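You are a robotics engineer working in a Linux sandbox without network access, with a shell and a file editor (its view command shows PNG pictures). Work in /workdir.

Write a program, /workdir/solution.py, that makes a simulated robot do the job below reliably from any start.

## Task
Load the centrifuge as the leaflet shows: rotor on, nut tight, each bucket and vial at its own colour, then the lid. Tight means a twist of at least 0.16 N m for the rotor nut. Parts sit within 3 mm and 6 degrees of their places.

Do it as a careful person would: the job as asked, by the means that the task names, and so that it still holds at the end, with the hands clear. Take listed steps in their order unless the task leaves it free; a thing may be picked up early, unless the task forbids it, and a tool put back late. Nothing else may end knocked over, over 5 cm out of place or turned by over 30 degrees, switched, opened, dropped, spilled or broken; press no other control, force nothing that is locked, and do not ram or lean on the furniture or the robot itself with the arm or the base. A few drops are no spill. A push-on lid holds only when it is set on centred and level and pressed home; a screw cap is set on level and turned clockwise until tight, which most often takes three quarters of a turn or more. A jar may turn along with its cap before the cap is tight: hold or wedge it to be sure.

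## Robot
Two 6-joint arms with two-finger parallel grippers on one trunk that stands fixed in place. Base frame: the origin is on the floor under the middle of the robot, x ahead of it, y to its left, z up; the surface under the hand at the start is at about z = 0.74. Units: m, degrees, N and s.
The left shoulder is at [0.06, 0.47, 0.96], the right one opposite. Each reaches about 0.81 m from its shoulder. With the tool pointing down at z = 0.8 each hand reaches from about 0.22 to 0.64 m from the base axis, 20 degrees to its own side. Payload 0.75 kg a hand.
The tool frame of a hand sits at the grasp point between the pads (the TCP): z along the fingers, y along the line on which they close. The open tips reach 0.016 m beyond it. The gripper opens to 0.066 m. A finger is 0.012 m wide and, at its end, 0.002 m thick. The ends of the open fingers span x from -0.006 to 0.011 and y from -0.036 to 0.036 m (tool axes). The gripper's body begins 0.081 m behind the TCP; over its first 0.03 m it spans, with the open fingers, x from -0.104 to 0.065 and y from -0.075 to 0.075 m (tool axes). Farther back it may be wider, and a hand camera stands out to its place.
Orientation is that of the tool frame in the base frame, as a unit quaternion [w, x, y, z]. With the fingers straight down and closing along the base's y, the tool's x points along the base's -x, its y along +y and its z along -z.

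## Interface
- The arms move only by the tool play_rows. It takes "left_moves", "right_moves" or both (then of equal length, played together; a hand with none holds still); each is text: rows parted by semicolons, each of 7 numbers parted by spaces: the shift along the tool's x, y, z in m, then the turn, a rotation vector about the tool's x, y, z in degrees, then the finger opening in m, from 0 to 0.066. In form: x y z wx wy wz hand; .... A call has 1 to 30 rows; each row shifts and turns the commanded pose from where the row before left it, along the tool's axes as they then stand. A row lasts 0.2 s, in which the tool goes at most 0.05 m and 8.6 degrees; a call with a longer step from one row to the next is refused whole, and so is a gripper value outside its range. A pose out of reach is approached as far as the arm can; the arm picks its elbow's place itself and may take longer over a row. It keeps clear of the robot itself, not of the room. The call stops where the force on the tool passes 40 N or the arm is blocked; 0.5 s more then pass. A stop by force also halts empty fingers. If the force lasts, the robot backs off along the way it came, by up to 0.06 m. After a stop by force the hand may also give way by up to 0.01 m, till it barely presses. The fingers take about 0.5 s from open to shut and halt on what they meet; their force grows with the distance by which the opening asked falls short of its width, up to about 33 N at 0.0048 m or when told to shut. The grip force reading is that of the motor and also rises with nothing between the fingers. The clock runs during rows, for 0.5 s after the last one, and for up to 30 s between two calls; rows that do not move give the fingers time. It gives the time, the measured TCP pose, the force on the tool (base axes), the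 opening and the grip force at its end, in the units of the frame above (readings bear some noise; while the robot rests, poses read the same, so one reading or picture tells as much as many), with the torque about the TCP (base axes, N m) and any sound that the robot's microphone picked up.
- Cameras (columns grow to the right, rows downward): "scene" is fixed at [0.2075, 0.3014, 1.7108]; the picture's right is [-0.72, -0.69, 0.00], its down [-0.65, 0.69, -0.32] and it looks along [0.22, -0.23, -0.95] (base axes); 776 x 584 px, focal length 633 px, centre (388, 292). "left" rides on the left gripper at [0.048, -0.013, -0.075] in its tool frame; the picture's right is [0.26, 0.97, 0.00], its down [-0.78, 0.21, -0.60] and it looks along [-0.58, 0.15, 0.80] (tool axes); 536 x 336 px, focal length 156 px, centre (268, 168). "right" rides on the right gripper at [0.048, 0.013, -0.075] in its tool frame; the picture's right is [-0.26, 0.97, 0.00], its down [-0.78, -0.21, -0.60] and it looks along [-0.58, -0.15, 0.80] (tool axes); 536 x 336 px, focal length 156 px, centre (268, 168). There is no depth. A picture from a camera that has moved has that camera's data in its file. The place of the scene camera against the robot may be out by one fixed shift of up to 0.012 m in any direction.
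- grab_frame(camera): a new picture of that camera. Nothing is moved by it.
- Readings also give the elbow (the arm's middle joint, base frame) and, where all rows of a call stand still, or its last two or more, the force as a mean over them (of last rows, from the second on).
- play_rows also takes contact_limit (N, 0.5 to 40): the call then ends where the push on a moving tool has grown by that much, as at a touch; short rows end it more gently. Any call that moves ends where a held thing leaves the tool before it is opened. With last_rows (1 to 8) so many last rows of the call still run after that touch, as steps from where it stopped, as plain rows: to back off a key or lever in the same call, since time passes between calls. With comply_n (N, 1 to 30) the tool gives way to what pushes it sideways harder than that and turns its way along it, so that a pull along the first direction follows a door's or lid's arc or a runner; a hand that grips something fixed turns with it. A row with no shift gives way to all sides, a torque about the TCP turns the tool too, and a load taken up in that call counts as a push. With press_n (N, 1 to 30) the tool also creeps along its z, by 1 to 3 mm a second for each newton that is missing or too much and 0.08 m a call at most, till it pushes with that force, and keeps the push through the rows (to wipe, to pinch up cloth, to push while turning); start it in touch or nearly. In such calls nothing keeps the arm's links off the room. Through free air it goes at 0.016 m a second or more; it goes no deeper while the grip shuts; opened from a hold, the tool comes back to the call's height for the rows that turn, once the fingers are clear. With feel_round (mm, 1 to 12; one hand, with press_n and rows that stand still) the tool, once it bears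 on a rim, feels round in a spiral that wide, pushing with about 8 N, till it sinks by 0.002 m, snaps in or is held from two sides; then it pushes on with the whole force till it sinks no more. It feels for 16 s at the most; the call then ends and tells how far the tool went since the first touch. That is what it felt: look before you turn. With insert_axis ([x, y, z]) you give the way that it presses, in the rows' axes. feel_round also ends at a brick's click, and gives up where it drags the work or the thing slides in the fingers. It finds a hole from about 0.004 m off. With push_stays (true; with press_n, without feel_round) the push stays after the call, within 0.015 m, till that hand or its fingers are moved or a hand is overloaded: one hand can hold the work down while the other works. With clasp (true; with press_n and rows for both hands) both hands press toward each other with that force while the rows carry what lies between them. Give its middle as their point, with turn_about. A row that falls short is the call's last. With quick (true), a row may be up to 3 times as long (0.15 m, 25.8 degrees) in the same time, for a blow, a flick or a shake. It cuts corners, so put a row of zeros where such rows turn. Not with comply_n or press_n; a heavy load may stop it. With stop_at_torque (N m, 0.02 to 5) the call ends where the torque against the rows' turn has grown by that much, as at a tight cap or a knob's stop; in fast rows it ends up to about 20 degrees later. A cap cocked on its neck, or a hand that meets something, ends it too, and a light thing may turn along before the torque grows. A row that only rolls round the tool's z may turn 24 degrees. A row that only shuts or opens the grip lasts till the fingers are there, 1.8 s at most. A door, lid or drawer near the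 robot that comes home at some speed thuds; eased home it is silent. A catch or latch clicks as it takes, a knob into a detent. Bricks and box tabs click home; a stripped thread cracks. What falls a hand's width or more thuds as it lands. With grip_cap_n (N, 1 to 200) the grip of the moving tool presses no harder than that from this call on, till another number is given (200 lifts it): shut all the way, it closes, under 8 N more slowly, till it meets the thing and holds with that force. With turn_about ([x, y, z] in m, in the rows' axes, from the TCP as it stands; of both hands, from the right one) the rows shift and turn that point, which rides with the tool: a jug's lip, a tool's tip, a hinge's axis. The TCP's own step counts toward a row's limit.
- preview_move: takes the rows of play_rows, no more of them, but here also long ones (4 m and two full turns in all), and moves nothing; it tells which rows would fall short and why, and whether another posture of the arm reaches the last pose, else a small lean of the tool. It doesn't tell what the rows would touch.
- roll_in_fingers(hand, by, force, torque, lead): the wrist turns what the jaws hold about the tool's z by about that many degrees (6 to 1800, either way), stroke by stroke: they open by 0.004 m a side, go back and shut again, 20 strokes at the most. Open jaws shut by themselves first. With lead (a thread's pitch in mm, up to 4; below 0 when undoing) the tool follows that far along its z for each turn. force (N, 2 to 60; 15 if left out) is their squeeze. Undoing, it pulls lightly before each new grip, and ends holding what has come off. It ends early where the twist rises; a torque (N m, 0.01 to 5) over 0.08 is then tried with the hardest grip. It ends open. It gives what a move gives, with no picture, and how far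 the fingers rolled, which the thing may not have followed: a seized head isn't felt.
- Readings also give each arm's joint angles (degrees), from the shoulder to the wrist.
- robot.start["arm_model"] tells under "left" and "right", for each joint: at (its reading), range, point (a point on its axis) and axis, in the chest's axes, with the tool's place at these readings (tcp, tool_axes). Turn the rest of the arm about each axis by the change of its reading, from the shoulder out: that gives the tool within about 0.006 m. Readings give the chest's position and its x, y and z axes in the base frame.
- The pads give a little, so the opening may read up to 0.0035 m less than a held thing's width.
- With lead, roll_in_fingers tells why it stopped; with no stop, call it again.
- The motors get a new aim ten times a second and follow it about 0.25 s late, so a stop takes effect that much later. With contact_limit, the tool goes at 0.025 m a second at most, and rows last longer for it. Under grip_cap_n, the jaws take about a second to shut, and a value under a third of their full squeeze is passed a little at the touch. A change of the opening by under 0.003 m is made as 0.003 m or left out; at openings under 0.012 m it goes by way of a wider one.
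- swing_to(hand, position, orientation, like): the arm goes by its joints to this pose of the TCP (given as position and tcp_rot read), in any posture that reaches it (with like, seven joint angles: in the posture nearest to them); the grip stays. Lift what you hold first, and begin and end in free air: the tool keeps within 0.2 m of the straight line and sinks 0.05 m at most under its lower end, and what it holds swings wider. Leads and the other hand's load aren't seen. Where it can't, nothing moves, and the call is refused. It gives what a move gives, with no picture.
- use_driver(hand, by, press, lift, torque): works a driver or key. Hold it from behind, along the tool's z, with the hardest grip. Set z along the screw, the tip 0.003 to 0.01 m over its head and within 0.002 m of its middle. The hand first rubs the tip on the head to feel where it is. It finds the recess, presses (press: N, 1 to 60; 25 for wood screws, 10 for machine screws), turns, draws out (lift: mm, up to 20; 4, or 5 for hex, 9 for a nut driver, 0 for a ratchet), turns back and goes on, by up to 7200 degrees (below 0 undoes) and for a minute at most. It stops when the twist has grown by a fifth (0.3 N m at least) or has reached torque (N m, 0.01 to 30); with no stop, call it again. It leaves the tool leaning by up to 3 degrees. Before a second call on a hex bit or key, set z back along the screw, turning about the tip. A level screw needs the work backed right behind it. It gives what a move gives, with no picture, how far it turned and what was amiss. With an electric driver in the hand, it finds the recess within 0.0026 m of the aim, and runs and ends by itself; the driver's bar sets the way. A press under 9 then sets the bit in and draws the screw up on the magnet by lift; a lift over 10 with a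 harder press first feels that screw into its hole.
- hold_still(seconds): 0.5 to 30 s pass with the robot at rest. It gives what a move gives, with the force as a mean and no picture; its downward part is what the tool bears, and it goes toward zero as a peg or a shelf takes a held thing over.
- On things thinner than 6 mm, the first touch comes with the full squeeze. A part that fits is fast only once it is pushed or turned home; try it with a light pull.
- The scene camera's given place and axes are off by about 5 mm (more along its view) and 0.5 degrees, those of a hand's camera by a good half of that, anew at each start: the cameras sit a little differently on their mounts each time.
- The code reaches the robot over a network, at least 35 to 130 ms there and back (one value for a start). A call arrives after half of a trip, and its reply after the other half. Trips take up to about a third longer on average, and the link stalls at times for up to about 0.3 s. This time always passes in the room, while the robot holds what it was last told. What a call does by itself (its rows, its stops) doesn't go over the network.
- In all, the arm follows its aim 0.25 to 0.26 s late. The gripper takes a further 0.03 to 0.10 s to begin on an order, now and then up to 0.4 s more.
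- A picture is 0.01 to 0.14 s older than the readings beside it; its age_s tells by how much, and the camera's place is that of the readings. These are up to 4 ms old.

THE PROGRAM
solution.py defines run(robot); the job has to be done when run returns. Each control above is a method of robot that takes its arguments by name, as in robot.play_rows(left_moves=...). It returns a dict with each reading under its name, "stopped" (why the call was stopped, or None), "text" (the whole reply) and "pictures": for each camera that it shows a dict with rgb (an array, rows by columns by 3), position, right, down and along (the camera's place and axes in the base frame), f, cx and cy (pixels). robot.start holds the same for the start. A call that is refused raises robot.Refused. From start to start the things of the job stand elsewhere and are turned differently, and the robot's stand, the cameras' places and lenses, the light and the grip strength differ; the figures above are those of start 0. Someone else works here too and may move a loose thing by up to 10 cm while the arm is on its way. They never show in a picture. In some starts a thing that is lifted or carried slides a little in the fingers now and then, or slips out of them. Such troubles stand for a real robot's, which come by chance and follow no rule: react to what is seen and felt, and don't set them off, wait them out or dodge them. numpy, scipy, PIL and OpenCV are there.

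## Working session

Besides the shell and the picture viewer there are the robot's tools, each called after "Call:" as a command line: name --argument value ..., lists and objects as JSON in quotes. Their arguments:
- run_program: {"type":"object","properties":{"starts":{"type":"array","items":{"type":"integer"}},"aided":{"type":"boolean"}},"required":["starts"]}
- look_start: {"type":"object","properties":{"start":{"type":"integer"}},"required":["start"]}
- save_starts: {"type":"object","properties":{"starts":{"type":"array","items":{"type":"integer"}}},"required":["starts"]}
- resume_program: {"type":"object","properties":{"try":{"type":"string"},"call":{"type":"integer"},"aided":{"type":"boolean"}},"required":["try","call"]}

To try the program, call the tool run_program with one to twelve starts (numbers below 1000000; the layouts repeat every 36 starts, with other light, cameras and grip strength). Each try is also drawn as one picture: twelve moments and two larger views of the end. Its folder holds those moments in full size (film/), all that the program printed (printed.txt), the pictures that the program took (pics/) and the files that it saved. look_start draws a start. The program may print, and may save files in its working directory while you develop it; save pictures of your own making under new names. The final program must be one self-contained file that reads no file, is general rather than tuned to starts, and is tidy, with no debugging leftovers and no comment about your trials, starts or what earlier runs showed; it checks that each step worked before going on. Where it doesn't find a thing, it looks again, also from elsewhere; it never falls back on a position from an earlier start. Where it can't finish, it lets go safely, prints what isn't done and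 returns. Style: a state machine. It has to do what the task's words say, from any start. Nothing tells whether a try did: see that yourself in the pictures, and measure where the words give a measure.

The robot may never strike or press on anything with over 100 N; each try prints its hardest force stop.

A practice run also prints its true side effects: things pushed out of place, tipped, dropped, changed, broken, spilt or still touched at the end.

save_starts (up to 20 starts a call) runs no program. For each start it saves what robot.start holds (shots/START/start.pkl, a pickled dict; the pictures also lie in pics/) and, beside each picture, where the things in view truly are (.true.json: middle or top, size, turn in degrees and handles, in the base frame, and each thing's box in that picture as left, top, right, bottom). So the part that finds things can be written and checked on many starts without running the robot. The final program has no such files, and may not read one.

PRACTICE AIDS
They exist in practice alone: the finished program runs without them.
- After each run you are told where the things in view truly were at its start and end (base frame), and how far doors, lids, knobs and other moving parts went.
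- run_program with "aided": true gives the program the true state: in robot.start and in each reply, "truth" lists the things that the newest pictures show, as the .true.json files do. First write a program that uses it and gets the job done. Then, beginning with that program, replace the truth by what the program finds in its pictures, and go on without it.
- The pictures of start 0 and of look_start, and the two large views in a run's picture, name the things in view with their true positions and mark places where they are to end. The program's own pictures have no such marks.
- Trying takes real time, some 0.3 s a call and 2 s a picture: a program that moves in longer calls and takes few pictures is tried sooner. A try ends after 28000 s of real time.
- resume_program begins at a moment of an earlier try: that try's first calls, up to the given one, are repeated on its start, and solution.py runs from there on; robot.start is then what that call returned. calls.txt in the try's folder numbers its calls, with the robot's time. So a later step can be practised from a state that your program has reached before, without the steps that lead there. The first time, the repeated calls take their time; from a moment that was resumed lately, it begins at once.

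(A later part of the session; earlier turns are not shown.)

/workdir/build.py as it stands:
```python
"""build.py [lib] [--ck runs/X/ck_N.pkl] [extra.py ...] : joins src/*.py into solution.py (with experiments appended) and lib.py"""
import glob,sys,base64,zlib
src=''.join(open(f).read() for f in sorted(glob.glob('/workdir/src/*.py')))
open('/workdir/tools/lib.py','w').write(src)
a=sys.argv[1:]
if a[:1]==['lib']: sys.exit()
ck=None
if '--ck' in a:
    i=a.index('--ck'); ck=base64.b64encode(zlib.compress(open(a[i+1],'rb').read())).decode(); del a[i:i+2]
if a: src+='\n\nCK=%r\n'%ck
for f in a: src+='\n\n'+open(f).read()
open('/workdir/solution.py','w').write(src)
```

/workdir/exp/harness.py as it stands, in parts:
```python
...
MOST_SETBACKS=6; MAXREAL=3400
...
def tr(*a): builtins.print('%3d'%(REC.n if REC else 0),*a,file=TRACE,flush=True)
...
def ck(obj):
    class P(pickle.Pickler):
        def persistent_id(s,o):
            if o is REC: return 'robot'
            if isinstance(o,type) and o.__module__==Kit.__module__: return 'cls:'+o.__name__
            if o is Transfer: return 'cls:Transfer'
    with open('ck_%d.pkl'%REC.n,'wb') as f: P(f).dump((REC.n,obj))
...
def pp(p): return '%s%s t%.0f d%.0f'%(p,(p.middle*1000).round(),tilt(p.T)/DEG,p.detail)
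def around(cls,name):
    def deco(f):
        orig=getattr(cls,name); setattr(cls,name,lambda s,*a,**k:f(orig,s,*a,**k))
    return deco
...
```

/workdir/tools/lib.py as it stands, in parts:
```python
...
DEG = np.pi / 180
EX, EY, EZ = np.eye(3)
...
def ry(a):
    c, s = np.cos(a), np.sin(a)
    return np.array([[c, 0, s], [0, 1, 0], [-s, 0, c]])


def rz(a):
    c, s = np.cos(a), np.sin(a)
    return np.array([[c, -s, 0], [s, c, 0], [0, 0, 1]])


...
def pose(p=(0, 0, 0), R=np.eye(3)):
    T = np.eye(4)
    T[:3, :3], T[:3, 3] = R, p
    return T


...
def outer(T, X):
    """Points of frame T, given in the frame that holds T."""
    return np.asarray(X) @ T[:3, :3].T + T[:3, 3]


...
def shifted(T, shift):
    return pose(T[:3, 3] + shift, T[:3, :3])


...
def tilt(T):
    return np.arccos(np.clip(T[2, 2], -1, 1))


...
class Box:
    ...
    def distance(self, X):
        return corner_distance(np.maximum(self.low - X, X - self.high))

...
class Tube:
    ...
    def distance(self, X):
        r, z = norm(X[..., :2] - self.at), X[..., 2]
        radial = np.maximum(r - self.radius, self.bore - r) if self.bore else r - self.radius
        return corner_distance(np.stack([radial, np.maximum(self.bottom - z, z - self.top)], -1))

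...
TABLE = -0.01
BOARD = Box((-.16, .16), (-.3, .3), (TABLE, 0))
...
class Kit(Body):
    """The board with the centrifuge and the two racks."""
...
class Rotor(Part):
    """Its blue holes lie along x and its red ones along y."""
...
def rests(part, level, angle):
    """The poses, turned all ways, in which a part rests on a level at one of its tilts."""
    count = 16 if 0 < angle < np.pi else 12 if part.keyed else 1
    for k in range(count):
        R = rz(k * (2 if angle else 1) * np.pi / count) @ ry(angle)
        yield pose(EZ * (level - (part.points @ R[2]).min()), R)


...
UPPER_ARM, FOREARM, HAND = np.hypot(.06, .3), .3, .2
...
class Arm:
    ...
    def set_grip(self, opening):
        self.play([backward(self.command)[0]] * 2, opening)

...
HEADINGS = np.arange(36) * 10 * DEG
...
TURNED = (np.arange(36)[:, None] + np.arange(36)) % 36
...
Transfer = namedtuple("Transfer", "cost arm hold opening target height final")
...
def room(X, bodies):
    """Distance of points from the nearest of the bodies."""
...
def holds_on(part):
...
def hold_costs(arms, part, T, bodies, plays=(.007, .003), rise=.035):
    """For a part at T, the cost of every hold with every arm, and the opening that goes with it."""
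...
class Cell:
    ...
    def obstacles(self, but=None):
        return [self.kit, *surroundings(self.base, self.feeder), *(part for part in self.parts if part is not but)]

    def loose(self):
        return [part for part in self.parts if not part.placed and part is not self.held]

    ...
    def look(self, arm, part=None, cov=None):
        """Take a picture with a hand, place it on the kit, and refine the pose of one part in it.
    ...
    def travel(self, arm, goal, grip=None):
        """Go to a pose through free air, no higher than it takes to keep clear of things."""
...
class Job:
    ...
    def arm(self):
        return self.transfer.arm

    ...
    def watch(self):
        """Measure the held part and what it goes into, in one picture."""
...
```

```bash
cd /workdir && cut -c1-190 runs/041_start721/trace.txt | grep -vE "move err" | head -170
```

```text
  0 == survey t175 
  3   stock - [] + ['red bucket[-130. -242.   23.] t0 d631', 'red bucket[ -29. -160.   23.] t0 d622', 'red vial[-61. 148.  30.] t0 d621', 'blue bucket[-131. -127.   23.] t0 d611', 'blue buck
  5 == search t179 
  7   look 123/127 d[ 5.7  9.5 -3.5]3.4
  7   stock - [] + []
  9   look 115/126 d[-0.1 -0.7 -0.6]0.2
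  9   stock - [] + []
 12   look 95/112 d[ 3.3 10.8  1.6]2.9
 12   stock - [] + []
 14   look 149/176 d[-0.1 -0.1 -1.8]0.3
 14   stock - [] + []
 14 == choose t206 
 14 == approach t206 rotor nut[-104.  337.   -3.] t180 d555
 14   plan left lean 45 cost 37.8 op39 [-133.     0.    12.6] 0.0 False
 17   look 81/88 d[-3.1  2.3 -0.8]0.3
 17   stock - ['rotor nut[-104.  337.   -3.] t180 d0'] + ['rotor nut[-166.  351.   -3.] t179 d909']
 17 == choose t223 
 17 == approach t223 rotor nut[-166.  351.   -3.] t179 d909
 17   plan left lean 45 cost 38.8 op39 [-133.     0.    12.6] 0.0 False
 19   look 0/0 d[ 0.  0. -0.]0.0
 19   stock - ['rotor nut[-166.  351.   -3.] t179 d0'] + ['rotor nut[-192.  357.   -3.] t180 d954']
 19 == choose t234 
 19 == approach t234 rotor nut[-192.  357.   -3.] t180 d954
 19   plan left lean 45 cost 37.9 op39 [-133.     0.    12.6] 0.0 False
 21   look 0/0 d[ 0.  0. -0.]0.0
 21   stock - [] + []
 21 == grasp t243 
 23   look 0/0 d[ 0.2  0.  -0.3]0.0 rotor nut 141/151 [-0.  -0.   0.4]0.5 z5.5
 25   look 0/0 d[-0.1 -0.1 -0.1]0.0 rotor nut 139/154 [0.  0.  0.2]0.0 z5.7
 29   look 0/0 d[ 0.1 -0.   0. ]0.0 rotor nut 133/145 [-0.2  0.2 -0.1]0.0 z5.6
 31   look 0/0 d[ 0.  0. -0.]0.0
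 31     held 120/146 120/146[ 0. -0. -0.][ 0. -0.  0.]
 31 == set_down t254 
 33   look 58/62 d[ 1.9 -4.5  4. ]0.7
 33     held 49/49 49/49[ 0.1 -0.1  0.1][ 0.  -0.1  0. ] off[ 4.7 -6.2 33.1]t89.6
 35   look 53/58 d[-0.4 -0.2  0.2]0.2
 35     held 49/49 47/50[-0.1 -0.  -0.1][-0.  -0.1 -0. ] off[-0.6  2.9 12.9]t90.0
 36   STAB err [0.5 0.  3. ] 0.3 F [-3.5  8.8  7.7] tq0.10 op24.2
 37   look 42/45 d[-0.4 -0.1 -0.3]0.1
 37     held 50/50 48/49[-0.1 -0.  -0.1][-0.  -0.1 -0. ] off[0.2 0.  0.7]t89.8
 37 == release t264 
 39 == check t268 rotor nut[-125.    0.   13.] t90 d1009
 40   look 108/120 d[ 0.7 -0.4  0.2]0.2 rotor nut 52/63 [1.3 1.2 0.4]0.6 z13.0
 40 == choose t268 
 40 == approach t268 rotor nut[-124.    1.   13.] t90 d1009
 40   plan left lean 90 cost 20.3 op39 [-119.3    5.7   12.6] 0.0 False
 42   look 155/168 d[-2.8  1.7 -2.7]0.2
 42   stock - [] + []
 42 == grasp t278 
 44   look 100/103 d[ 0.2  0.  -0.2]0.1 rotor nut 58/58 [-0.2  0.4  0.1]0.8 z13.1
 46   look 67/67 d[ 0.2  0.2 -0.5]0.1 rotor nut 60/64 [ 0.2 -0.2 -0. ]1.1 z13.1
 50   look 85/86 d[-0.3  0.   0.5]0.1 rotor nut 53/55 [-0.  -0.6 -1.3]1.4 z11.7
 52   look 140/146 d[-0.4 -0.1  0.1]0.1
 52     held 54/55 55/56[-0. -0. -0.][-0.   0.1 -0. ]
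 52 == set_down t293 
 54   look 40/42 d[-1.7  0.6 -0.9]0.7
 54     held 54/55 55/56[ 0.  -0.   0.1][-0.  0. -0.] off[-1.9 -0.2 30.1]t90.0
 56   look 28/36 d[ 0.2 -0.  -0.2]0.0
 56     held 55/55 56/56[-0.  0.  0.][-0. -0. -0.] off[ 1.1  1.7 10.8]t90.1
 57   STAB err [-1.1  1.   1.3] 0.4 F [-5.2  6.   7.2] tq-0.01 op24.2
 58   look 25/25 d[ 0.  -0.  -0.1]0.1
 58     held 54/55 54/56[ 0.  -0.   0.1][0.  0.2 0. ] off[-1.2  1.1 -0.9]t90.1
 58 == release t304 
 60 == check t307 rotor nut[-126.    1.   13.] t90 d1138
 61   look 45/47 d[ 0.2 -0.8  0.3]0.1 rotor nut 53/55 [-1.2  0.8 -0.1]0.6 z12.5
 61 == choose t307 
 61 == approach t307 rotor nut[-127.    2.   13.] t90 d1138
 61   plan left lean -45 cost 11.3 op39 [-125.   45.    0.] 0.0 False
 64   look 42/48 d[ 1.6  0.8 -1.3]0.5
 64   stock - ['rotor nut[-127.   -0.   10.] t91 d1107'] + ['rotor nut[-130.   -3.   10.] t88 d1111']
 64 == choose t322 
 64 == approach t322 rotor nut[-130.   -3.   10.] t88 d1111
 64   plan left lean -90 cost 22.6 op39 [-117.    -0.    12.6] 0.0 False
 67   look 54/73 d[-2.  -0.4 -0.2]0.2
 67   stock - [] + []
 67 == choose t339 
 67 == approach t339 rotor nut[-127.    0.    9.] t90 d1014
 67   plan left lean 52 cost 13.3 op39 [-125.  -45.    0.] 0.0 False
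 69   look 72/83 d[0.9 1.8 0.1]0.2
 69   stock - [] + []
 69 == grasp t352 
 71   look 27/29 d[ 0.  -0.1  0.1]0.1 rotor nut 36/50 [ 1.1 -0.   0.4]5.1 z10.4
 73   look 23/24 d[ 0.1  0.5 -0.3]0.2 rotor nut 56/61 [-0.9 -0.6  1.1]4.5 z11.5
 77   look 23/23 d[-0. -0.  0.]0.1 rotor nut 51/53 [-0.2  0.1 -0.2]1.0 z11.4
 79   look 33/34 d[ 0.3 -0.  -0. ]0.1
 79     held 47/53 48/53[ 0.  0. -0.][-0.  -0.1  0. ]
 79 == set_down t366 
 82   look 65/68 d[ 0.2 -0.6  1.2]0.6
 82     held 49/53 50/54[-0.  0.  0.][-0.  -0.3  0. ] off[ 0.1 -1.8 32.9]t0.6
 84   look 47/47 d[-0.1  0.  -0.1]0.0
 84     held 47/53 48/53[-0.1 -0.1 -0.1][-0. -0.  0.] off[ 0.1 -1.5 13.9]t0.3
 85   STAB err [ 0.9 -0.6  1.7] 0.1 F [-6.2 13.8  7.6] tq-0.07 op24.2
 86   look 48/48 d[-0.2 -0.  -0.4]0.1
 86     held 32/53 32/51[-0. -0.  0.][ 0.  -0.1 -0. ] off[ 0.8 -0.6 -0.8]t0.2
 86 == release t378 
 88 == check t381 rotor nut[-124.  -46.    8.] t0 d655
 89   look 64/67 d[0.2 0.6 1.3]0.2 rotor nut 91/101 [-1.1 -0.3  0. ]0.0 z0.0
 89 == choose t381 
 89 == approach t381 rotor nut[-125.  -46.    8.] t0 d655
 89   plan left lean 23 cost 2.2 op39 [ 35.   0. 117.] 0.002 True
 91   look 71/71 d[-0.7 -1.  -0.6]0.6
 91   stock - [] + []
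 91 == grasp t386 
 93   look 43/43 d[ 0.1 -0.  -0.3]0.1 rotor nut 80/92 [-0.1 -0.3  0. ]0.0 z0.0
 95   look 34/34 d[ 0.1 -0.2 -0.4]0.0 rotor nut 77/98 [-0.2  0.1  0. ]0.0 z0.0
 99   look 34/34 d[-0.2  0.1 -0.1]0.1 rotor nut 76/87 [-0.3 -0.5  0. ]0.0 z0.0
101   look 58/59 d[ 0.4 -0.   0.1]0.1
101     held 73/86 73/86[-0.   0.  -0.1][-0. -0.  0.]
101 == insert t400 
103   look 581/681 d[ 0.4 -2.9  0.3]0.1
103     held 73/87 72/86[-0.   0.1 -0.1][-0.1  0.1  0. ] off[ 2.8  0.  45.2]t0.4
105   look 588/707 d[ 0.2 -0.   0. ]0.1
105     held 74/87 75/87[-0.   0.1 -0.1][-0.1  0.1  0. ] off[-2.1 -3.3 31.1]t0.4
108   look 514/632 d[ 0.   0.  -0.1]0.1
108     held 71/87 72/86[-0.   0.1 -0. ][-0.1  0.1  0. ] off[-0.3  0.9 13.9]t0.5
109   STAB err [ 0.6 -0.2  1.9] 0.2 F [ 1.  -0.1  5.2] tq-0.02 op24.2
110   look 489/582 d[ 0.  -0.1 -0. ]0.0
110     held 74/86 74/86[ 0.   0.  -0.1][-0.   0.2  0. ] off[ 0.7 -0.3  5.9]t0.1
111   STAB err [ 0.8 -0.4  3.7] 0.2 F [ 5.3 -4.1 10.2] tq0.02 op24.2
112   look 490/583 d[-0.1  0.1  0.1]0.0
112     held 71/86 71/86[ 0.   0.  -0.1][-0.   0.3  0. ] off[ 0.7 -0.4  5.8]t0.1
112 == release t411 
114 == check t415 rotor nut[ 36.  -0. 130.] t0 d1015
115   look 649/743 d[-0.  -0.3  0. ]0.1 rotor nut 77/90 [0.1 0.  0.3]0.5 z122.3
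115 == choose t415 
115 == tighten t415 
117   look 500/597 d[1.8 1.2 0.3]0.1 rotor nut 86/94 [0.2 0.2 0.6]0.0 z122.8
120   STAB err [ 2.2  4.2 -0.5] 1.3 F [-16.4  10.6   0.4] tq0.15 op24.6
123   look 496/579 d[ 1.7 -0.1  0.8]0.3 rotor nut 89/94 [-0.  0.  0.]0.0 z122.9
125   STAB err [2.6 3.3 1. ] 1.0 F [-13.2   7.3   0.6] tq0.13 op24.6
128   look 493/573 d[1.2 0.1 0.1]0.2 rotor nut 89/95 [-0.   0.  -0.2]0.0 z122.6
130   STAB err [ 2.2  2.8 -1.3] 1.3 F [-9.9  5.4 -1.3] tq0.14 op24.2
133   look 498/583 d[ 1.3 -0.1  0.3]0.3 rotor nut 90/95 [-0.  -0.  -0.2]0.0 z122.4
135   STAB err [2.5 3.6 0.7] 0.9 F [-14.2   9.5   2.2] tq0.15 op24.2
138   look 484/568 d[1.2 0.1 0.1]0.2 rotor nut 90/96 [-0.  -0.1 -0.2]0.0 z122.2
141   STAB err [2.5 5.1 1. ] 0.8 F [-10.8   6.9   2.3] tq0.09 op24.6
144   look 491/575 d[ 1.1 -0.   0.2]0.2 rotor nut 87/95 [-0.   0.1 -0.2]0.0 z122.0
147   STAB err [2.4 5.3 1.6] 1.2 F [-12.1   7.4  -0.2] tq0.09 op24.2
150   look 492/581 d[1.2 0.  0.2]0.2 rotor nut 91/95 [ 0.   0.  -0.2]0.0 z121.8
152   STAB err [2.9 5.  0.3] 0.8 F [-17.8  11.7   2.7] tq0.08 op24.2
155   look 487/578 d[1.1 0.1 0.4]0.3 rotor nut 90/94 [-0.  -0.1 -0.2]0.0 z121.6
157   STAB err [3.4 3.7 0.2] 0.9 F [-13.4   8.9   2.5] tq0.11 op24.2
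160   look 470/570 d[0.8 0.  0.5]0.1 rotor nut 91/95 [-0.   0.  -0.2]0.0 z121.4
162   STAB err [ 3.   2.7 -1.2] 1.1 F [-12.4   7.   -1.6] tq0.15 op24.2
165   look 497/586 d[ 0.5 -0.1 -0. ]0.2 rotor nut 92/96 [ 0.1 -0.  -0.3]0.0 z121.2
167   STAB err [2.9 3.5 0.6] 0.6 F [-15.6   9.9   0.7] tq0.20 op24.6
170   look 486/588 d[ 0.5 -0.2  0. ]0.2 rotor nut 87/95 [ 0.  -0.1 -0.2]0.0 z120.9
172   STAB err [ 2.8  3.7 -0.6] 1.1 F [-14.5   9.9   0.5] tq0.14 op24.2
175   look 482/585 d[ 0.6 -0.2  0.1]0.2 rotor nut 84/94 [-0.  -0.  -0.2]0.0 z120.7
177   STAB err [ 3.2  3.1 -0.1] 1.0 F [-15.8  10.1   2.1] tq0.14 op24.2
180   look 474/580 d[0.9 0.1 0.2]0.1 rotor nut 88/94 [-0.1  0.  -0.2]0.0 z120.5
182   STAB err [3.2 3.1 0.4] 1.0 F [-12.1   6.2  -0.6] tq0.14 op24.2
185   look 488/589 d[ 0.4 -0.2  0.1]0.2 rotor nut 88/94 [-0.   0.  -0.2]0.0 z120.3
187   STAB err [ 2.9  3.3 -0.2] 0.9 F [-10.5   4.9  -2.8] tq0.14 op24.6
190   look 482/576 d[0.6 0.  0.1]0.3 rotor nut 84/96 [ 0.  -0.  -0.3]0.0 z120.0
192   STAB err [2.9 3.6 0. ] 0.7 F [-12.2   6.7   1.3] tq0.14 op24.6
195   look 474/586 d[ 0.5 -0.2  0.3]0.1 rotor nut 84/95 [-0.  -0.  -0.2]0.0 z119.8
198   STAB err [ 3.1  3.6 -1.1] 0.6 F [-14.    8.4  -1.4] tq0.16 op24.2
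201   look 493/594 d[ 0.4 -0.2 -0.1]0.2 rotor nut 87/93 [-0.1 -0.  -0.2]0.0 z119.7
204   STAB err [ 2.9  3.9 -1. ] 0.8 F [-13.7   7.    0.5] tq0.13 op24.2
207   look 481/591 d[ 0.6 -0.1 -0.1]0.1 rotor nut 90/95 [-0.1  0.1 -0.2]0.0 z119.5
209   STAB err [3.4 4.2 1. ] 0.6 F [-16.7  10.9   2. ] tq0.16 op24.2
212   look 472/579 d[ 0.6 -0.1  0.3]0.1 rotor nut 89/95 [ 0.  -0.  -0.2]0.0 z119.3
214   STAB err [3.4 2.9 0. ] 0.6 F [-13.1   8.2  -1. ] tq0.15 op24.6
217   look 477/580 d[ 0.3  0.1 -0.1]0.1 rotor nut 89/95 [ 0.   0.  -0.3]0.0 z119.0
219   STAB err [ 3.   2.8 -0.6] 0.9 F [-12.4   5.9  -1.7] tq0.15 op24.2
222   look 486/591 d[ 0.4 -0.3  0.2]0.1 rotor nut 91/95 [ 0.2  0.1 -0.3]0.0 z118.7
226   STAB err [3.3 2.7 2.8] 1.1 F [-13.8   6.3   2.2] tq0.15 op24.2
229   look 478/583 d[ 0.6 -0.1  0.1]0.1 rotor nut 90/94 [ 0.1  0.  -0.2]0.0 z118.5
231   STAB err [ 3.1  3.5 -0.9] 0.8 F [-11.    5.2  -2.9] tq0.21 op24.2
```

```bash
cd /workdir && cat > exp/flip.py <<'E'
RNG=np.random.default_rng(int(time.time()*1000)%100000); PHASE=['flip']; MOST_SETBACKS=10
def direct(j,nut,poses):
    c=j.cell; bodies=c.obstacles(nut); taking,openings=hold_costs(c.arms,nut,nut.T,bodies)
    costs=np.array([hold_costs(c.arms,nut,T,bodies)[0][...,TURNED] for T in poses])+taking[:,:,None]
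    best=k,arm,lean,turn,side=np.unravel_index(np.argmin(costs),costs.shape)
    return Transfer(costs[best],c.arms[arm],holds_on(nut)[lean,side],openings[lean,side],poses[k]@pose(R=rz(HEADINGS[turn])),0.,False)
def free_spot(j,nut,lo=(-.2,-.1),hi=(.0,.38)):
    while True:
        xy=RNG.uniform(lo,hi); out=max(abs(xy)-BOARD.high[:2])
        if abs(out)<.016: continue
        X=np.r_[xy,.012]
        if min(room(X[None],[p for p in j.cell.parts if p is not nut]).min(),min(s.distance(X) for s in Kit.solids[1:]))>.03: return xy,(0 if out<0 else TABLE)
@around(Job,'choose')
def _(o,j):
    c=j.cell; slot=j.stages[0][0]
    if not slot.part: slot.part=Rotor(slot.T)
    nut=next((p for p in c.loose() if p.kind=='rotor nut'),None)
    if nut and PHASE[0]=='flip':
        j.slot,j.part=j.nut,nut; ck(j)
        if tilt(nut.T)>150*DEG:
            tr('#### FLIPPED',pp(nut)); c.parts.remove(nut); PHASE[0]='back'; return j.survey
        best=None
        if tilt(nut.T)>70*DEG:
            for _ in range(3):
                xy,lev=free_spot(j,nut); t=direct(j,nut,[pose((*xy,lev+.016),ry(np.pi))])
                if t.cost<20: best=t; break
        if best is None:
            xy=(-.125,0) if room(np.array([[-.125,0,.012]]),[p for p in c.parts if p is not nut]).min()>.04 else free_spot(j,nut,(-.14,-.1),(-.11,.1))[0]
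            best=direct(j,nut,[shifted(T,(*(xy-outer(T,EZ*.008)[:2]),0)) for T in list(rests(nut,0,np.pi/2))[::2] if T[0,2]<-.3])
        if not np.isfinite(best.cost): tr('#### cannot flip'); PHASE[0]='back'; return j.choose
        j.transfer=best; return j.approach
    nxt=o(j)
    return nxt
@around(Job,'insert')
def _(o,j):
    tr('#### UPRIGHT IN HAND',PHASE[0])
    if PHASE[0]=='dropped': 
        j.cell.look(j.arm); raise KeyboardInterrupt
    PHASE[0]='dropped'; xy,lev=free_spot(j,j.part,(-.13,.02),(-.03,.27))
    T=j.arm.tool; T=shifted(T,np.r_[xy,RNG.uniform(.07,.13)]-j.part.middle); j.cell.travel(j.arm,T); j.arm.set_grip(.04); j.arm.set_grip(.04); j.arm.set_grip(0)
    j.watch()
E
python build.py exp/harness.py exp/flip.py
```

```text
(no output)
```

Call:
run_program --starts '[720,722,723,726,727,728,729,731]'

```text
start 720: the program ran to its end; ended at 258 s after 122 calls; force stops 0; side effects: cf nut is still touched; picture: runs/042_start720/film.png
truly, at the start (base frame, m): white centrifuge middle [0.484, 0.048, 0.814], turned -91.0 degrees; rotor middle [0.553, -0.174, 0.762], turned -74.0 degrees; red bucket middle [0.43, -0.111, 0.773], turned 89.0 degrees; red vial middle [0.402, 0.197, 0.78], turned 89.0 degrees; red bucket middle [0.368, -0.208, 0.773], turned 36.0 degrees; red vial middle [0.319, 0.174, 0.78], turned 133.0 degrees; blue bucket middle [0.429, -0.176, 0.773], turned 89.0 degrees; blue vial middle [0.273, 0.209, 0.748], turned 112.0 degrees; blue bucket middle [0.325, -0.066, 0.773], turned 125.0 degrees; blue vial middle [0.402, 0.249, 0.78], turned 89.0 degrees; centrifuge lid middle [0.58, 0.287, 0.778], turned -66.0 degrees; rotor nut middle [0.347, 0.304, 0.758], turned -148.0 degrees; green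 kit board middle [0.462, 0.049, 0.758], turned -91.0 degrees; sample label middle [0.536, -0.335, 0.815], turned -90.0 degrees; label feeder middle [0.571, -0.335, 0.777], turned -90.0 degrees; brown mailer left inner wall middle [0.415, -0.431, 0.741], turned to 0.0 degrees (shut 90.0, open 0.0)
truly, at the end (base frame, m): white centrifuge middle [0.484, 0.048, 0.814], turned -91.0 degrees; rotor middle [0.553, -0.174, 0.762], turned -74.0 degrees; red bucket middle [0.43, -0.111, 0.773], turned 89.0 degrees; red vial middle [0.402, 0.197, 0.78], turned 89.0 degrees; red bucket middle [0.368, -0.208, 0.773], turned 36.0 degrees; red vial middle [0.319, 0.174, 0.78], turned 133.0 degrees; blue bucket middle [0.429, -0.176, 0.773], turned 89.0 degrees; blue vial middle [0.273, 0.209, 0.748], turned 112.0 degrees; blue bucket middle [0.325, -0.066, 0.773], turned 125.0 degrees; centrifuge lid middle [0.58, 0.287, 0.778], turned -66.0 degrees; rotor nut middle [0.392, 0.319, 0.802], turned -167.0 degrees; green lead middle [0.589, 0.445, 0.743]; green kit board middle [0.462, 0.049, 0.758], turned -91.0 degrees; purple lead middle [0.59, 0.55, 0.743]; brown mailer front wall middle [0.317, -0.64, 0.741], turned to 0.0 degrees (shut 90.0, open 0.0); green plug middle [0.705, 0.419, 0.747], turned -90.0 degrees
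truly, parts that move: brown mailer left inner wall turns from 90 (shut) to 0 (open) degrees: 0 at the start, 0 to 0 on the way, 0 at the end; brown mailer left front ear turns from 90 (shut) to 0 (open) degrees: -0 at the start, -0 to -0 on the way, -0 at the end; brown mailer left wall top turns from 90 (shut) to 0 (open) degrees: 0 at the start, 0 to 0 on the way, 0 at the end; brown mailer left outer wall turns from 90 (shut) to 0 (open) degrees: 0 at the start, 0 to 0 on the way, 0 at the end; brown mailer front wall turns from 90 (shut) to 0 (open) degrees: 0 at the start, 0 to 0 on the way, 0 at the end; brown mailer right front ear turns from 90 (shut) to 0 (open) degrees: -0 at the start, -0 to -0 on the way, -0 at the end; brown mailer right outer wall turns from 90 (shut) to 0 (open) degrees: 0 at the start, 0 to 0 on the way, 0 at the end
cut

start 722: the program ran to its end; ended at 1994 s after 1301 calls; force stops 0; side effects: cf nut is still touched; picture: runs/042_start722/film.png
truly, at the start (base frame, m): white centrifuge middle [0.518, 0.0, 0.814], turned -90.0 degrees; rotor middle [0.61, -0.207, 0.762], turned -3.0 degrees; red bucket middle [0.465, -0.16, 0.773], turned 90.0 degrees; red vial middle [0.433, 0.148, 0.78], turned 90.0 degrees; red bucket middle [0.345, -0.244, 0.773], turned -128.0 degrees; red vial middle [0.324, 0.173, 0.77], turned -168.0 degrees; blue bucket middle [0.444, -0.292, 0.773], turned 162.0 degrees; blue vial middle [0.399, 0.241, 0.78], turned 49.0 degrees; blue bucket middle [0.351, -0.172, 0.773], turned 15.0 degrees; blue vial middle [0.433, 0.2, 0.78], turned 90.0 degrees; centrifuge lid middle [0.589, 0.257, 0.778], turned 87.0 degrees; rotor nut middle [0.429, 0.31, 0.75], turned -38.0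 degrees; green kit board middle [0.495, 0.0, 0.758], turned -90.0 degrees; sample label middle [0.586, -0.385, 0.815], turned -90.0 degrees
truly, at the end (base frame, m): white centrifuge middle [0.518, 0.0, 0.814], turned -90.0 degrees; rotor middle [0.61, -0.207, 0.762], turned -3.0 degrees; red bucket middle [0.465, -0.16, 0.773], turned 90.0 degrees; red vial middle [0.433, 0.148, 0.78], turned 90.0 degrees; red bucket middle [0.345, -0.244, 0.773], turned -128.0 degrees; red vial middle [0.324, 0.173, 0.77], turned -168.0 degrees; blue bucket middle [0.444, -0.292, 0.773], turned 162.0 degrees; blue vial middle [0.399, 0.241, 0.78], turned 49.0 degrees; blue bucket middle [0.351, -0.172, 0.773], turned 15.0 degrees; blue vial middle [0.433, 0.2, 0.78], turned 90.0 degrees; centrifuge lid middle [0.59, 0.257, 0.778], turned 87.0 degrees; rotor nut middle [0.371, 0.001, 0.763], turned 90.0 degrees; green kit board middle [0.495, 0.0, 0.758], turned -90.0 degrees; brown mailer left front ear middle [0.368, -0.555, 0.741], turned to -0.0 degrees (shut 90.0, open 0.0); brown mailer left inner wall middle [0.465, -0.481, 0.741], turned to 0.0 degrees (shut 90.0, open 0.0); brown mailer left wall top middle [0.465, -0.515, 0.741], turned to 0.0 degrees (shut 90.0, open 0.0)
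truly, parts that move: brown mailer left front ear turns from 90 (shut) to 0 (open) degrees: -0 at the start, -0 to -0 on the way, -0 at the end; brown mailer left inner wall turns from 90 (shut) to 0 (open) degrees: 0 at the start, 0 to 0 on the way, 0 at the end; brown mailer left wall top turns from 90 (shut) to 0 (open) degrees: 0 at the start, 0 to 0 on the way, 0 at the end; brown mailer left outer wall turns from 90 (shut) to 0 (open) degrees: 0 at the start, 0 to 0 on the way, 0 at the end; brown mailer front wall turns from 90 (shut) to 0 (open) degrees: 0 at the start, 0 to 0 on the way, 0 at the end; brown mailer right front ear turns from 90 (shut) to 0 (open) degrees: -0 at the start, -0 to -0 on the way, -0 at the end
cut

start 723: the program ran to its end; ended at 1989 s after 1430 calls; force stops 0; side effects: none; picture: runs/042_start723/film.png
truly, at the start (base frame, m): white centrifuge middle [0.482, 0.074, 0.814], turned -86.0 degrees; rotor middle [0.588, -0.122, 0.762], turned 155.0 degrees; red bucket middle [0.441, -0.089, 0.773], turned 94.0 degrees; red vial middle [0.388, 0.216, 0.78], turned 94.0 degrees; red bucket middle [0.306, -0.221, 0.763], turned 44.0 degrees; red vial middle [0.26, 0.198, 0.748], turned -91.0 degrees; blue bucket middle [0.445, -0.154, 0.773], turned 94.0 degrees; blue vial middle [0.325, 0.308, 0.78], turned 43.0 degrees; blue bucket middle [0.379, -0.093, 0.773], turned 94.0 degrees; blue vial middle [0.384, 0.268, 0.78], turned 94.0 degrees; centrifuge lid middle [0.529, 0.294, 0.778], turned 90.0 degrees; rotor nut middle [0.367, 0.329, 0.758], turned 94.0 degrees; green kit board middle [0.46, 0.073, 0.758], turned -86.0 degrees; sample label middle [0.536, -0.335, 0.815], turned -90.0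 degrees; label feeder middle [0.571, -0.335, 0.777], turned -90.0 degrees; brown mailer left inner wall middle [0.415, -0.431, 0.741], turned to 0.0 degrees (shut 90.0, open 0.0)
truly, at the end (base frame, m): white centrifuge middle [0.482, 0.074, 0.814], turned -86.0 degrees; rotor middle [0.588, -0.122, 0.762], turned 155.0 degrees; red bucket middle [0.441, -0.089, 0.773], turned 94.0 degrees; red vial middle [0.388, 0.216, 0.78], turned 94.0 degrees; red bucket middle [0.306, -0.221, 0.763], turned 44.0 degrees; red vial middle [0.26, 0.198, 0.748], turned -91.0 degrees; blue bucket middle [0.445, -0.154, 0.773], turned 94.0 degrees; blue vial middle [0.325, 0.308, 0.78], turned 43.0 degrees; blue bucket middle [0.379, -0.093, 0.773], turned 94.0 degrees; blue vial middle [0.384, 0.268, 0.78], turned 94.0 degrees; centrifuge lid middle [0.529, 0.294, 0.778], turned 90.0 degrees; rotor nut middle [0.337, 0.064, 0.763], turned 139.0 degrees; green kit board middle [0.46, 0.073, 0.758], turned -86.0 degrees; brown mailer left front ear middle [0.318, -0.505, 0.741], turned to -0.0 degrees (shut 90.0, open 0.0); brown mailer left wall top middle [0.415, -0.465, 0.741], turned to 0.0 degrees (shut 90.0, open 0.0); brown mailer left inner wall middle [0.415, -0.431, 0.741], turned to 0.0 degrees (shut 90.0, open 0.0)
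truly, parts that move: brown mailer left inner wall turns from 90 (shut) to 0 (open) degrees: 0 at the start, 0 to 0 on the way, 0 at the end; brown mailer left front ear turns from 90 (shut) to 0 (open) degrees: -0 at the start, -0 to -0 on the way, -0 at the end; brown mailer left wall top turns from 90 (shut) to 0 (open) degrees: 0 at the start, 0 to 0 on the way, 0 at the end; brown mailer left outer wall turns from 90 (shut) to 0 (open) degrees: 0 at the start, 0 to 0 on the way, 0 at the end; brown mailer front wall turns from 90 (shut) to 0 (open) degrees: 0 at the start, 0 to 0 on the way, 0 at the end; brown mailer right front ear turns from 90 (shut) to 0 (open) degrees: -0 at the start, -0 to -0 on the way, -0 at the end
cut

start 726: the program ran to its end; ended at 1881 s after 1451 calls; force stops 0; side effects: cf nut is still touched; picture: runs/042_start726/film.png
truly, at the start (base frame, m): white centrifuge middle [0.536, 0.068, 0.814], turned -89.0 degrees; rotor middle [0.664, -0.154, 0.762], turned -54.0 degrees; red bucket middle [0.486, -0.092, 0.773], turned 91.0 degrees; red vial middle [0.45, 0.215, 0.78], turned 91.0 degrees; red bucket middle [0.391, -0.18, 0.773], turned -127.0 degrees; red vial middle [0.371, 0.239, 0.78], turned -90.0 degrees; blue bucket middle [0.453, -0.194, 0.773], turned -36.0 degrees; blue vial middle [0.361, 0.284, 0.78], turned 120.0 degrees; blue bucket middle [0.389, -0.075, 0.773], turned -30.0 degrees; blue vial middle [0.444, 0.313, 0.78], turned 8.0 degrees; centrifuge lid middle [0.579, 0.28, 0.778], turned 91.0 degrees; rotor nut middle [0.386, 0.36, 0.758], turned -49.0 degrees; green kit board middle [0.514, 0.068, 0.758], turned -89.0 degrees; sample label middle [0.586, -0.335,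 0.815], turned -90.0 degrees; label feeder middle [0.621, -0.335, 0.777], turned -90.0 degrees; brown mailer left inner wall middle [0.465, -0.431, 0.741], turned to 0.0 degrees (shut 90.0, open 0.0)
truly, at the end (base frame, m): white centrifuge middle [0.536, 0.069, 0.814], turned -89.0 degrees; rotor middle [0.664, -0.154, 0.762], turned -54.0 degrees; red bucket middle [0.486, -0.092, 0.773], turned 91.0 degrees; red vial middle [0.45, 0.216, 0.78], turned 91.0 degrees; red bucket middle [0.391, -0.18, 0.773], turned -127.0 degrees; red vial middle [0.371, 0.24, 0.78], turned -90.0 degrees; blue bucket middle [0.453, -0.193, 0.773], turned -36.0 degrees; blue vial middle [0.361, 0.284, 0.78], turned 120.0 degrees; blue bucket middle [0.389, -0.075, 0.773], turned -30.0 degrees; blue vial middle [0.444, 0.313, 0.78], turned 8.0 degrees; centrifuge lid middle [0.579, 0.28, 0.778], turned 91.0 degrees; rotor nut middle [0.391, 0.068, 0.763], turned 136.0 degrees; green kit board middle [0.514, 0.068, 0.758], turned -89.0 degrees; sample label middle [0.586, -0.335, 0.815], turned -90.0 degrees
truly, parts that move: brown mailer left inner wall turns from 90 (shut) to 0 (open) degrees: 0 at the start, 0 to 0 on the way, 0 at the end; brown mailer left front ear turns from 90 (shut) to 0 (open) degrees: -0 at the start, -0 to -0 on the way, -0 at the end; brown mailer left wall top turns from 90 (shut) to 0 (open) degrees: 0 at the start, 0 to 0 on the way, 0 at the end; brown mailer left outer wall turns from 90 (shut) to 0 (open) degrees: 0 at the start, 0 to 0 on the way, 0 at the end; brown mailer front wall turns from 90 (shut) to 0 (open) degrees: 0 at the start, 0 to 0 on the way, 0 at the end; brown mailer right front ear turns from 90 (shut) to 0 (open) degrees: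 -0 at the start, -0 to -0 on the way, -0 at the end
cut

start 727: the program ran to its end; ended at 1928 s after 1441 calls; force stops 0; side effects: cf nut is still touched; picture: runs/042_start727/film.png
truly, at the start (base frame, m): white centrifuge middle [0.468, 0.05, 0.814], turned -90.0 degrees; rotor middle [0.564, -0.171, 0.762], turned -138.0 degrees; red bucket middle [0.415, -0.11, 0.773], turned 90.0 degrees; red vial middle [0.383, 0.198, 0.78], turned 90.0 degrees; red bucket middle [0.29, -0.233, 0.773], turned 130.0 degrees; red vial middle [0.273, 0.203, 0.77], turned 4.0 degrees; blue bucket middle [0.365, -0.205, 0.773], turned 149.0 degrees; blue vial middle [0.309, 0.244, 0.78], turned -160.0 degrees; blue bucket middle [0.326, -0.064, 0.773], turned -100.0 degrees; blue vial middle [0.39, 0.299, 0.78], turned 106.0 degrees; centrifuge lid middle [0.545, 0.288, 0.778], turned -60.0 degrees; rotor nut middle [0.304, 0.365, 0.748], turned 115.0 degrees; green kit board middle [0.445, 0.05, 0.758], turned -90.0 degrees; green lead middle [0.589, 0.445, 0.743]; sample label middle [0.536, -0.335, 0.815], turned -90.0 degrees
truly, at the end (base frame, m): white centrifuge middle [0.468, 0.05, 0.814], turned -90.0 degrees; rotor middle [0.564, -0.171, 0.762], turned -138.0 degrees; red bucket middle [0.415, -0.11, 0.773], turned 90.0 degrees; red vial middle [0.383, 0.198, 0.78], turned 90.0 degrees; red bucket middle [0.29, -0.233, 0.773], turned 130.0 degrees; red vial middle [0.273, 0.203, 0.77], turned 4.0 degrees; blue bucket middle [0.365, -0.205, 0.773], turned 149.0 degrees; blue vial middle [0.309, 0.244, 0.78], turned -160.0 degrees; blue bucket middle [0.326, -0.064, 0.773], turned -100.0 degrees; blue vial middle [0.39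, 0.299, 0.78], turned 106.0 degrees; centrifuge lid middle [0.545, 0.288, 0.778], turned -60.0 degrees; rotor nut middle [0.321, 0.046, 0.763], turned 135.0 degrees; green kit board middle [0.445, 0.05, 0.758], turned -90.0 degrees; brown mailer left front ear middle [0.318, -0.505, 0.741], turned to -0.0 degrees (shut 90.0, open 0.0); brown mailer left inner wall middle [0.415, -0.431, 0.741], turned to 0.0 degrees (shut 90.0, open 0.0); brown mailer left wall top middle [0.415, -0.465, 0.741], turned to 0.0 degrees (shut 90.0, open 0.0)
truly, parts that move: brown mailer left front ear turns from 90 (shut) to 0 (open) degrees: -0 at the start, -0 to -0 on the way, -0 at the end; brown mailer left wall top turns from 90 (shut) to 0 (open) degrees: 0 at the start, 0 to 0 on the way, 0 at the end; brown mailer left inner wall turns from 90 (shut) to 0 (open) degrees: 0 at the start, 0 to 0 on the way, 0 at the end; brown mailer left outer wall turns from 90 (shut) to 0 (open) degrees: 0 at the start, 0 to 0 on the way, 0 at the end
cut

start 728: the program ran to its end; ended at 1909 s after 1318 calls; force stops 0; side effects: none; picture: runs/042_start728/film.png
truly, at the start (base frame, m): white centrifuge middle [0.46, -0.04, 0.814], turned -92.0 degrees; rotor middle [0.552, -0.269, 0.762], turned -106.0 degrees; red bucket middle [0.403, -0.199, 0.773], turned 88.0 degrees; red vial middle [0.363, 0.087, 0.78], turned 157.0 degrees; red bucket middle [0.319, -0.378, 0.753], turned -11.0 degrees; red vial middle [0.271, 0.135, 0.77], turned 60.0 degrees; blue bucket middle [0.398, -0.296, 0.773], turned 63.0 degrees; blue vial middle [0.331, 0.163, 0.78], turned 88.0 degrees; blue bucket middle [0.302, -0.203, 0.773], turned 84.0 degrees; blue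 vial middle [0.368, 0.191, 0.78], turned 113.0 degrees; centrifuge lid middle [0.545, 0.186, 0.778], turned 63.0 degrees; rotor nut middle [0.389, 0.248, 0.758], turned -16.0 degrees; green kit board middle [0.437, -0.04, 0.758], turned -92.0 degrees; sample label middle [0.536, -0.435, 0.815], turned -90.0 degrees
truly, at the end (base frame, m): white centrifuge middle [0.46, -0.041, 0.814], turned -92.0 degrees; rotor middle [0.552, -0.269, 0.762], turned -106.0 degrees; red bucket middle [0.403, -0.199, 0.773], turned 88.0 degrees; red vial middle [0.363, 0.087, 0.78], turned 157.0 degrees; red bucket middle [0.319, -0.378, 0.753], turned -11.0 degrees; red vial middle [0.271, 0.135, 0.77], turned 60.0 degrees; blue bucket middle [0.399, -0.296, 0.773], turned 63.0 degrees; blue vial middle [0.331, 0.163, 0.78], turned 88.0 degrees; blue bucket middle [0.302, -0.203, 0.773], turned 84.0 degrees; blue vial middle [0.368, 0.191, 0.78], turned 113.0 degrees; centrifuge lid middle [0.545, 0.186, 0.778], turned 63.0 degrees; rotor nut middle [0.315, -0.035, 0.763], turned 42.0 degrees; green kit board middle [0.437, -0.04, 0.758], turned -92.0 degrees; sample label middle [0.536, -0.435, 0.815], turned -90.0 degrees; brown mailer left inner wall middle [0.415, -0.531, 0.741], turned to 0.0 degrees (shut 90.0, open 0.0); brown mailer left front ear middle [0.318, -0.605, 0.741], turned to -0.0 degrees (shut 90.0, open 0.0)
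truly, parts that move: brown mailer left inner wall turns from 90 (shut) to 0 (open) degrees: 0 at the start, 0 to 0 on the way, 0 at the end; brown mailer left front ear turns from 90 (shut) to 0 (open) degrees: -0 at the start, -0 to -0 on the way, -0 at the end; brown mailer left wall top turns from 90 (shut) to 0 (open) degrees: 0 at the start, 0 to 0 on the way, 0 at the end; brown mailer left outer wall turns from 90 (shut) to 0 (open) degrees: 0 at the start, 0 to 0 on the way, 0 at the end; brown mailer left back ear turns from 90 (shut) to 0 (open) degrees: 0 at the start, 0 to 0 on the way, 0 at the end; brown mailer front wall turns from 90 (shut) to 0 (open) degrees: 0 at the start, 0 to 0 on the way, 0 at the end; brown mailer right front ear turns from 90 (shut) to 0 (open) degrees: -0 at the start, -0 to -0 on the way, -0 at the end
cut

start 729: the program ran to its end; ended at 401 s after 174 calls; force stops 0; side effects: cf nut is still touched; picture: runs/042_start729/film.png
truly, at the start (base frame, m): white centrifuge middle [0.554, 0.025, 0.814], turned -96.0 degrees; rotor middle [0.616, -0.2, 0.762], turned 103.0 degrees; red bucket middle [0.484, -0.128, 0.773], turned 84.0 degrees; red vial middle [0.486, 0.182, 0.78], turned 84.0 degrees; red bucket middle [0.329, -0.218, 0.763], turned 81.0 degrees; red vial middle [0.373, 0.177, 0.77], turned 34.0 degrees; blue bucket middle [0.485, -0.263, 0.773], turned -98.0 degrees; blue vial middle [0.442, 0.239, 0.78], turned 84.0 degrees; blue bucket middle [0.383, -0.137, 0.773], turned -112.0 degrees; blue vial middle [0.492, 0.233, 0.78], turned 84.0 degrees; centrifuge lid middle [0.623, 0.23, 0.778], turned 84.0 degrees; rotor nut middle [0.415, 0.303, 0.758], turned -3.0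 degrees; green kit board middle [0.532, 0.028, 0.758], turned -96.0 degrees
truly, at the end (base frame, m): white centrifuge middle [0.554, 0.025, 0.814], turned -96.0 degrees; rotor middle [0.616, -0.2, 0.762], turned 103.0 degrees; red bucket middle [0.484, -0.128, 0.773], turned 84.0 degrees; red vial middle [0.486, 0.182, 0.78], turned 84.0 degrees; red bucket middle [0.329, -0.218, 0.763], turned 81.0 degrees; red vial middle [0.373, 0.177, 0.77], turned 34.0 degrees; blue bucket middle [0.485, -0.263, 0.773], turned -98.0 degrees; blue vial middle [0.442, 0.239, 0.78], turned 84.0 degrees; blue bucket middle [0.383, -0.137, 0.773], turned -112.0 degrees; blue vial middle [0.492, 0.233, 0.78], turned 84.0 degrees; centrifuge lid middle [0.623, 0.23, 0.778], turned 84.0 degrees; rotor nut middle [0.414, 0.12, 0.802], turned -172.0 degrees; green kit board middle [0.532, 0.028, 0.758], turned -96.0 degrees; brown mailer front wall middle [0.367, -0.69, 0.741], turned to 0.0 degrees (shut 90.0, open 0.0); brown mailer left front ear middle [0.368, -0.555, 0.741], turned to -0.0 degrees (shut 90.0, open 0.0); green lead middle [0.639, 0.395, 0.743]
truly, parts that move: brown mailer left front ear turns from 90 (shut) to 0 (open) degrees: -0 at the start, -0 to -0 on the way, -0 at the end; brown mailer left inner wall turns from 90 (shut) to 0 (open) degrees: 0 at the start, 0 to 0 on the way, 0 at the end; brown mailer left wall top turns from 90 (shut) to 0 (open) degrees: 0 at the start, 0 to 0 on the way, 0 at the end; brown mailer left outer wall turns from 90 (shut) to 0 (open) degrees: 0 at the start, 0 to 0 on the way, 0 at the end; brown mailer front wall turns from 90 (shut) to 0 (open) degrees: 0 at the start, 0 to 0 on the way, 0 at the end
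cut

start 731: the program ran to its end; ended at 1993 s after 1318 calls; force stops 0; side effects: none; picture: runs/042_start731/film.png
truly, at the start (base frame, m): white centrifuge middle [0.477, 0.106, 0.814], turned -96.0 degrees; rotor middle [0.566, -0.099, 0.762], turned -158.0 degrees; red bucket middle [0.408, -0.047, 0.773], turned 84.0 degrees; red vial middle [0.408, 0.262, 0.78], turned 84.0 degrees; red bucket middle [0.323, -0.167, 0.773], turned -8.0 degrees; red vial middle [0.318, 0.287, 0.78], turned -111.0 degrees; blue bucket middle [0.379, -0.168, 0.773], turned -8.0 degrees; blue vial middle [0.288, 0.349, 0.748], turned 80.0 degrees; blue bucket middle [0.284, -0.026, 0.773], turned -95.0 degrees; blue vial middle [0.414, 0.314, 0.78], turned 84.0 degrees; centrifuge lid middle [0.544, 0.311, 0.778], turned 84.0 degrees; rotor nut middle [0.349, 0.367, 0.758], turned -156.0 degrees; green kit board middle [0.454, 0.109, 0.758], turned -96.0 degrees; green lead middle [0.589, 0.495, 0.743]; sample label middle [0.536, -0.285, 0.815], turned -90.0 degrees; label feeder middle [0.571, -0.285, 0.777], turned -90.0 degrees
truly, at the end (base frame, m): white centrifuge middle [0.477, 0.106, 0.814], turned -96.0 degrees; rotor middle [0.566, -0.099, 0.762], turned -158.0 degrees; red bucket middle [0.408, -0.047, 0.773], turned 84.0 degrees; red vial middle [0.408, 0.263, 0.78], turned 84.0 degrees; red bucket middle [0.323, -0.167, 0.773], turned -8.0 degrees; red vial middle [0.318, 0.287, 0.78], turned -111.0 degrees; blue bucket middle [0.379, -0.168, 0.773], turned -8.0 degrees; blue vial middle [0.288, 0.349, 0.748], turned 80.0 degrees; blue bucket middle [0.284, -0.026, 0.773], turned -95.0 degrees; blue vial middle [0.414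, 0.314, 0.78], turned 84.0 degrees; centrifuge lid middle [0.544, 0.312, 0.778], turned 84.0 degrees; rotor nut middle [0.332, 0.123, 0.763], turned 129.0 degrees; green kit board middle [0.454, 0.109, 0.758], turned -96.0 degrees; brown mailer left front ear middle [0.318, -0.455, 0.741], turned to -0.0 degrees (shut 90.0, open 0.0); brown mailer left outer wall middle [0.415, -0.45, 0.741], turned to 0.0 degrees (shut 90.0, open 0.0); brown mailer left wall top middle [0.415, -0.415, 0.741], turned to 0.0 degrees (shut 90.0, open 0.0)
truly, parts that move: brown mailer left front ear turns from 90 (shut) to 0 (open) degrees: -0 at the start, -0 to -0 on the way, -0 at the end; brown mailer left outer wall turns from 90 (shut) to 0 (open) degrees: 0 at the start, 0 to 0 on the way, 0 at the end; brown mailer left wall top turns from 90 (shut) to 0 (open) degrees: 0 at the start, 0 to 0 on the way, 0 at the end; brown mailer front wall turns from 90 (shut) to 0 (open) degrees: 0 at the start, 0 to 0 on the way, 0 at the end; brown mailer left inner wall turns from 90 (shut) to 0 (open) degrees: 0 at the start, 0 to 0 on the way, 0 at the end
cut
```

```bash
cd /workdir/runs && for r in 042_*; do echo "# $r"; grep -E "####|SETBACK|END|Error" $r/trace.txt | cut -c1-150 | head -8; grep -c "== grasp" $r/trace.txt; done; grep -E "####|== approach|plan |SETBACK|stock - \['" 042_start723/trace.txt | cut -c1-150 | head -30
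```

```text
# 042_start720
 65 SETBACK the rotor nut did not stay where it was put
 73 #### FLIPPED rotor nut[-71. 379.  -2.] t180 d400
 96 #### UPRIGHT IN HAND back
121 #### UPRIGHT IN HAND dropped
122 END real 284 of 367 ['the rotor nut did not stay where it was put', 'the rotor nut is not between the fingers']
4
# 042_start722
1243 SETBACK the right arm was stopped in row 6 (right hand): the held thing left the tool; the commanded pose is now the measured one
1301 END real 2750 of 3401 ['the right arm was stopped in row 6 (right hand): the held thing left the tool; the commanded pose is now the measured one
62
# 042_start723
1067 SETBACK the rotor nut is not where it was
1430 END real 2824 of 3400 ['the rotor nut is not where it was']
67
# 042_start726
980 SETBACK the rotor nut did not stay where it was put
1451 END real 2795 of 3400 ['the rotor nut did not stay where it was put']
70
# 042_start727
1441 END real 2790 of 3401 []
71
# 042_start728
234 SETBACK the right arm was stopped in row 7 (right hand): the held thing left the tool; the commanded pose is now the measured one
357 SETBACK the right arm was stopped in row 5 (right hand): the held thing left the tool; the commanded pose is now the measured one
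980 SETBACK the left arm was stopped in row 7 (left hand): the held thing left the tool; the commanded pose is now the measured one
1228 SETBACK the right arm was stopped in row 6 (right hand): the held thing left the tool; the commanded pose is now the measured one
1247 SETBACK the rotor nut is not where it was
1318 END real 2729 of 3401 ['the right arm was stopped in row 7 (right hand): the held thing left the tool; the commanded pose is now the measured one
64
# 042_start729
 49 SETBACK the left arm was stopped in row 5 (left hand): the held thing left the tool; the commanded pose is now the measured one
 60 #### FLIPPED rotor nut[-149.   -9.    8.] t178 d552
148 #### UPRIGHT IN HAND back
173 #### UPRIGHT IN HAND dropped
174 END real 463 of 642 ['the left arm was stopped in row 5 (left hand): the held thing left the tool; the commanded pose is now the measured one', 't
7
# 042_start731
1318 END real 2778 of 3400 []
61
 14 == approach t28 rotor nut[-75. 262.   8.] t0 d514
 14   plan left lean -45 cost 4.0 op39 [-119.3    5.7   12.6] 0.0 False
 35 == approach t67 rotor nut[-125.    2.   12.] t90 d864
 35   plan left lean 68 cost 1.2 op39 [-119.3    5.7   12.6] 0.0 False
 38 == approach t76 rotor nut[-126.   -1.   12.] t87 d810
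 38   plan left lean 68 cost 1.1 op39 [-119.3    5.7   12.6] 0.0 False
 58 == approach t106 rotor nut[-124.    0.   11.] t90 d875
 58   plan left lean 68 cost 1.2 op39 [-119.3    5.7   12.6] 0.0 False
 77 == approach t129 rotor nut[-123.    1.   11.] t89 d726
 77   plan left lean 68 cost 1.1 op39 [-119.3    5.7   12.6] 0.0 False
 97 == approach t152 rotor nut[-124.   -1.   11.] t90 d721
 97   plan left lean 68 cost 1.2 op39 [-119.3    5.7   12.6] 0.0 False
118 == approach t177 rotor nut[-123.   -0.   11.] t88 d794
118   plan left lean 68 cost 1.1 op39 [-119.3    5.7   12.6] 0.0 False
138 == approach t200 rotor nut[-124.    0.   11.] t90 d847
138   plan left lean 68 cost 1.2 op39 [-119.3    5.7   12.6] 0.0 False
159 == approach t226 rotor nut[-125.    1.   11.] t90 d813
159   plan left lean 68 cost 1.2 op39 [-119.3    5.7   12.6] 0.0 False
179 == approach t250 rotor nut[-124.    1.   11.] t91 d835
179   plan left lean 68 cost 1.2 op39 [-119.3    5.7   12.6] 0.0 False
200 == approach t274 rotor nut[-123.    0.   11.] t89 d761
200   plan left lean 68 cost 1.1 op39 [-119.3    5.7   12.6] 0.0 False
219 == approach t297 rotor nut[-125.    2.   11.] t90 d661
219   plan left lean 68 cost 1.2 op39 [-119.3    5.7   12.6] 0.0 False
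240 == approach t322 rotor nut[-125.   -0.   11.] t89 d707
240   plan left lean 68 cost 1.2 op39 [-119.3    5.7   12.6] 0.0 False
259 == approach t344 rotor nut[-123.    0.   12.] t89 d824
259   plan left lean 68 cost 1.1 op39 [-119.3    5.7   12.6] 0.0 False
280 == approach t369 rotor nut[-125.    3.   11.] t90 d786
280   plan right lean -67 cost 1.2 op39 [-119.3    5.7   12.6] 0.0 False
```

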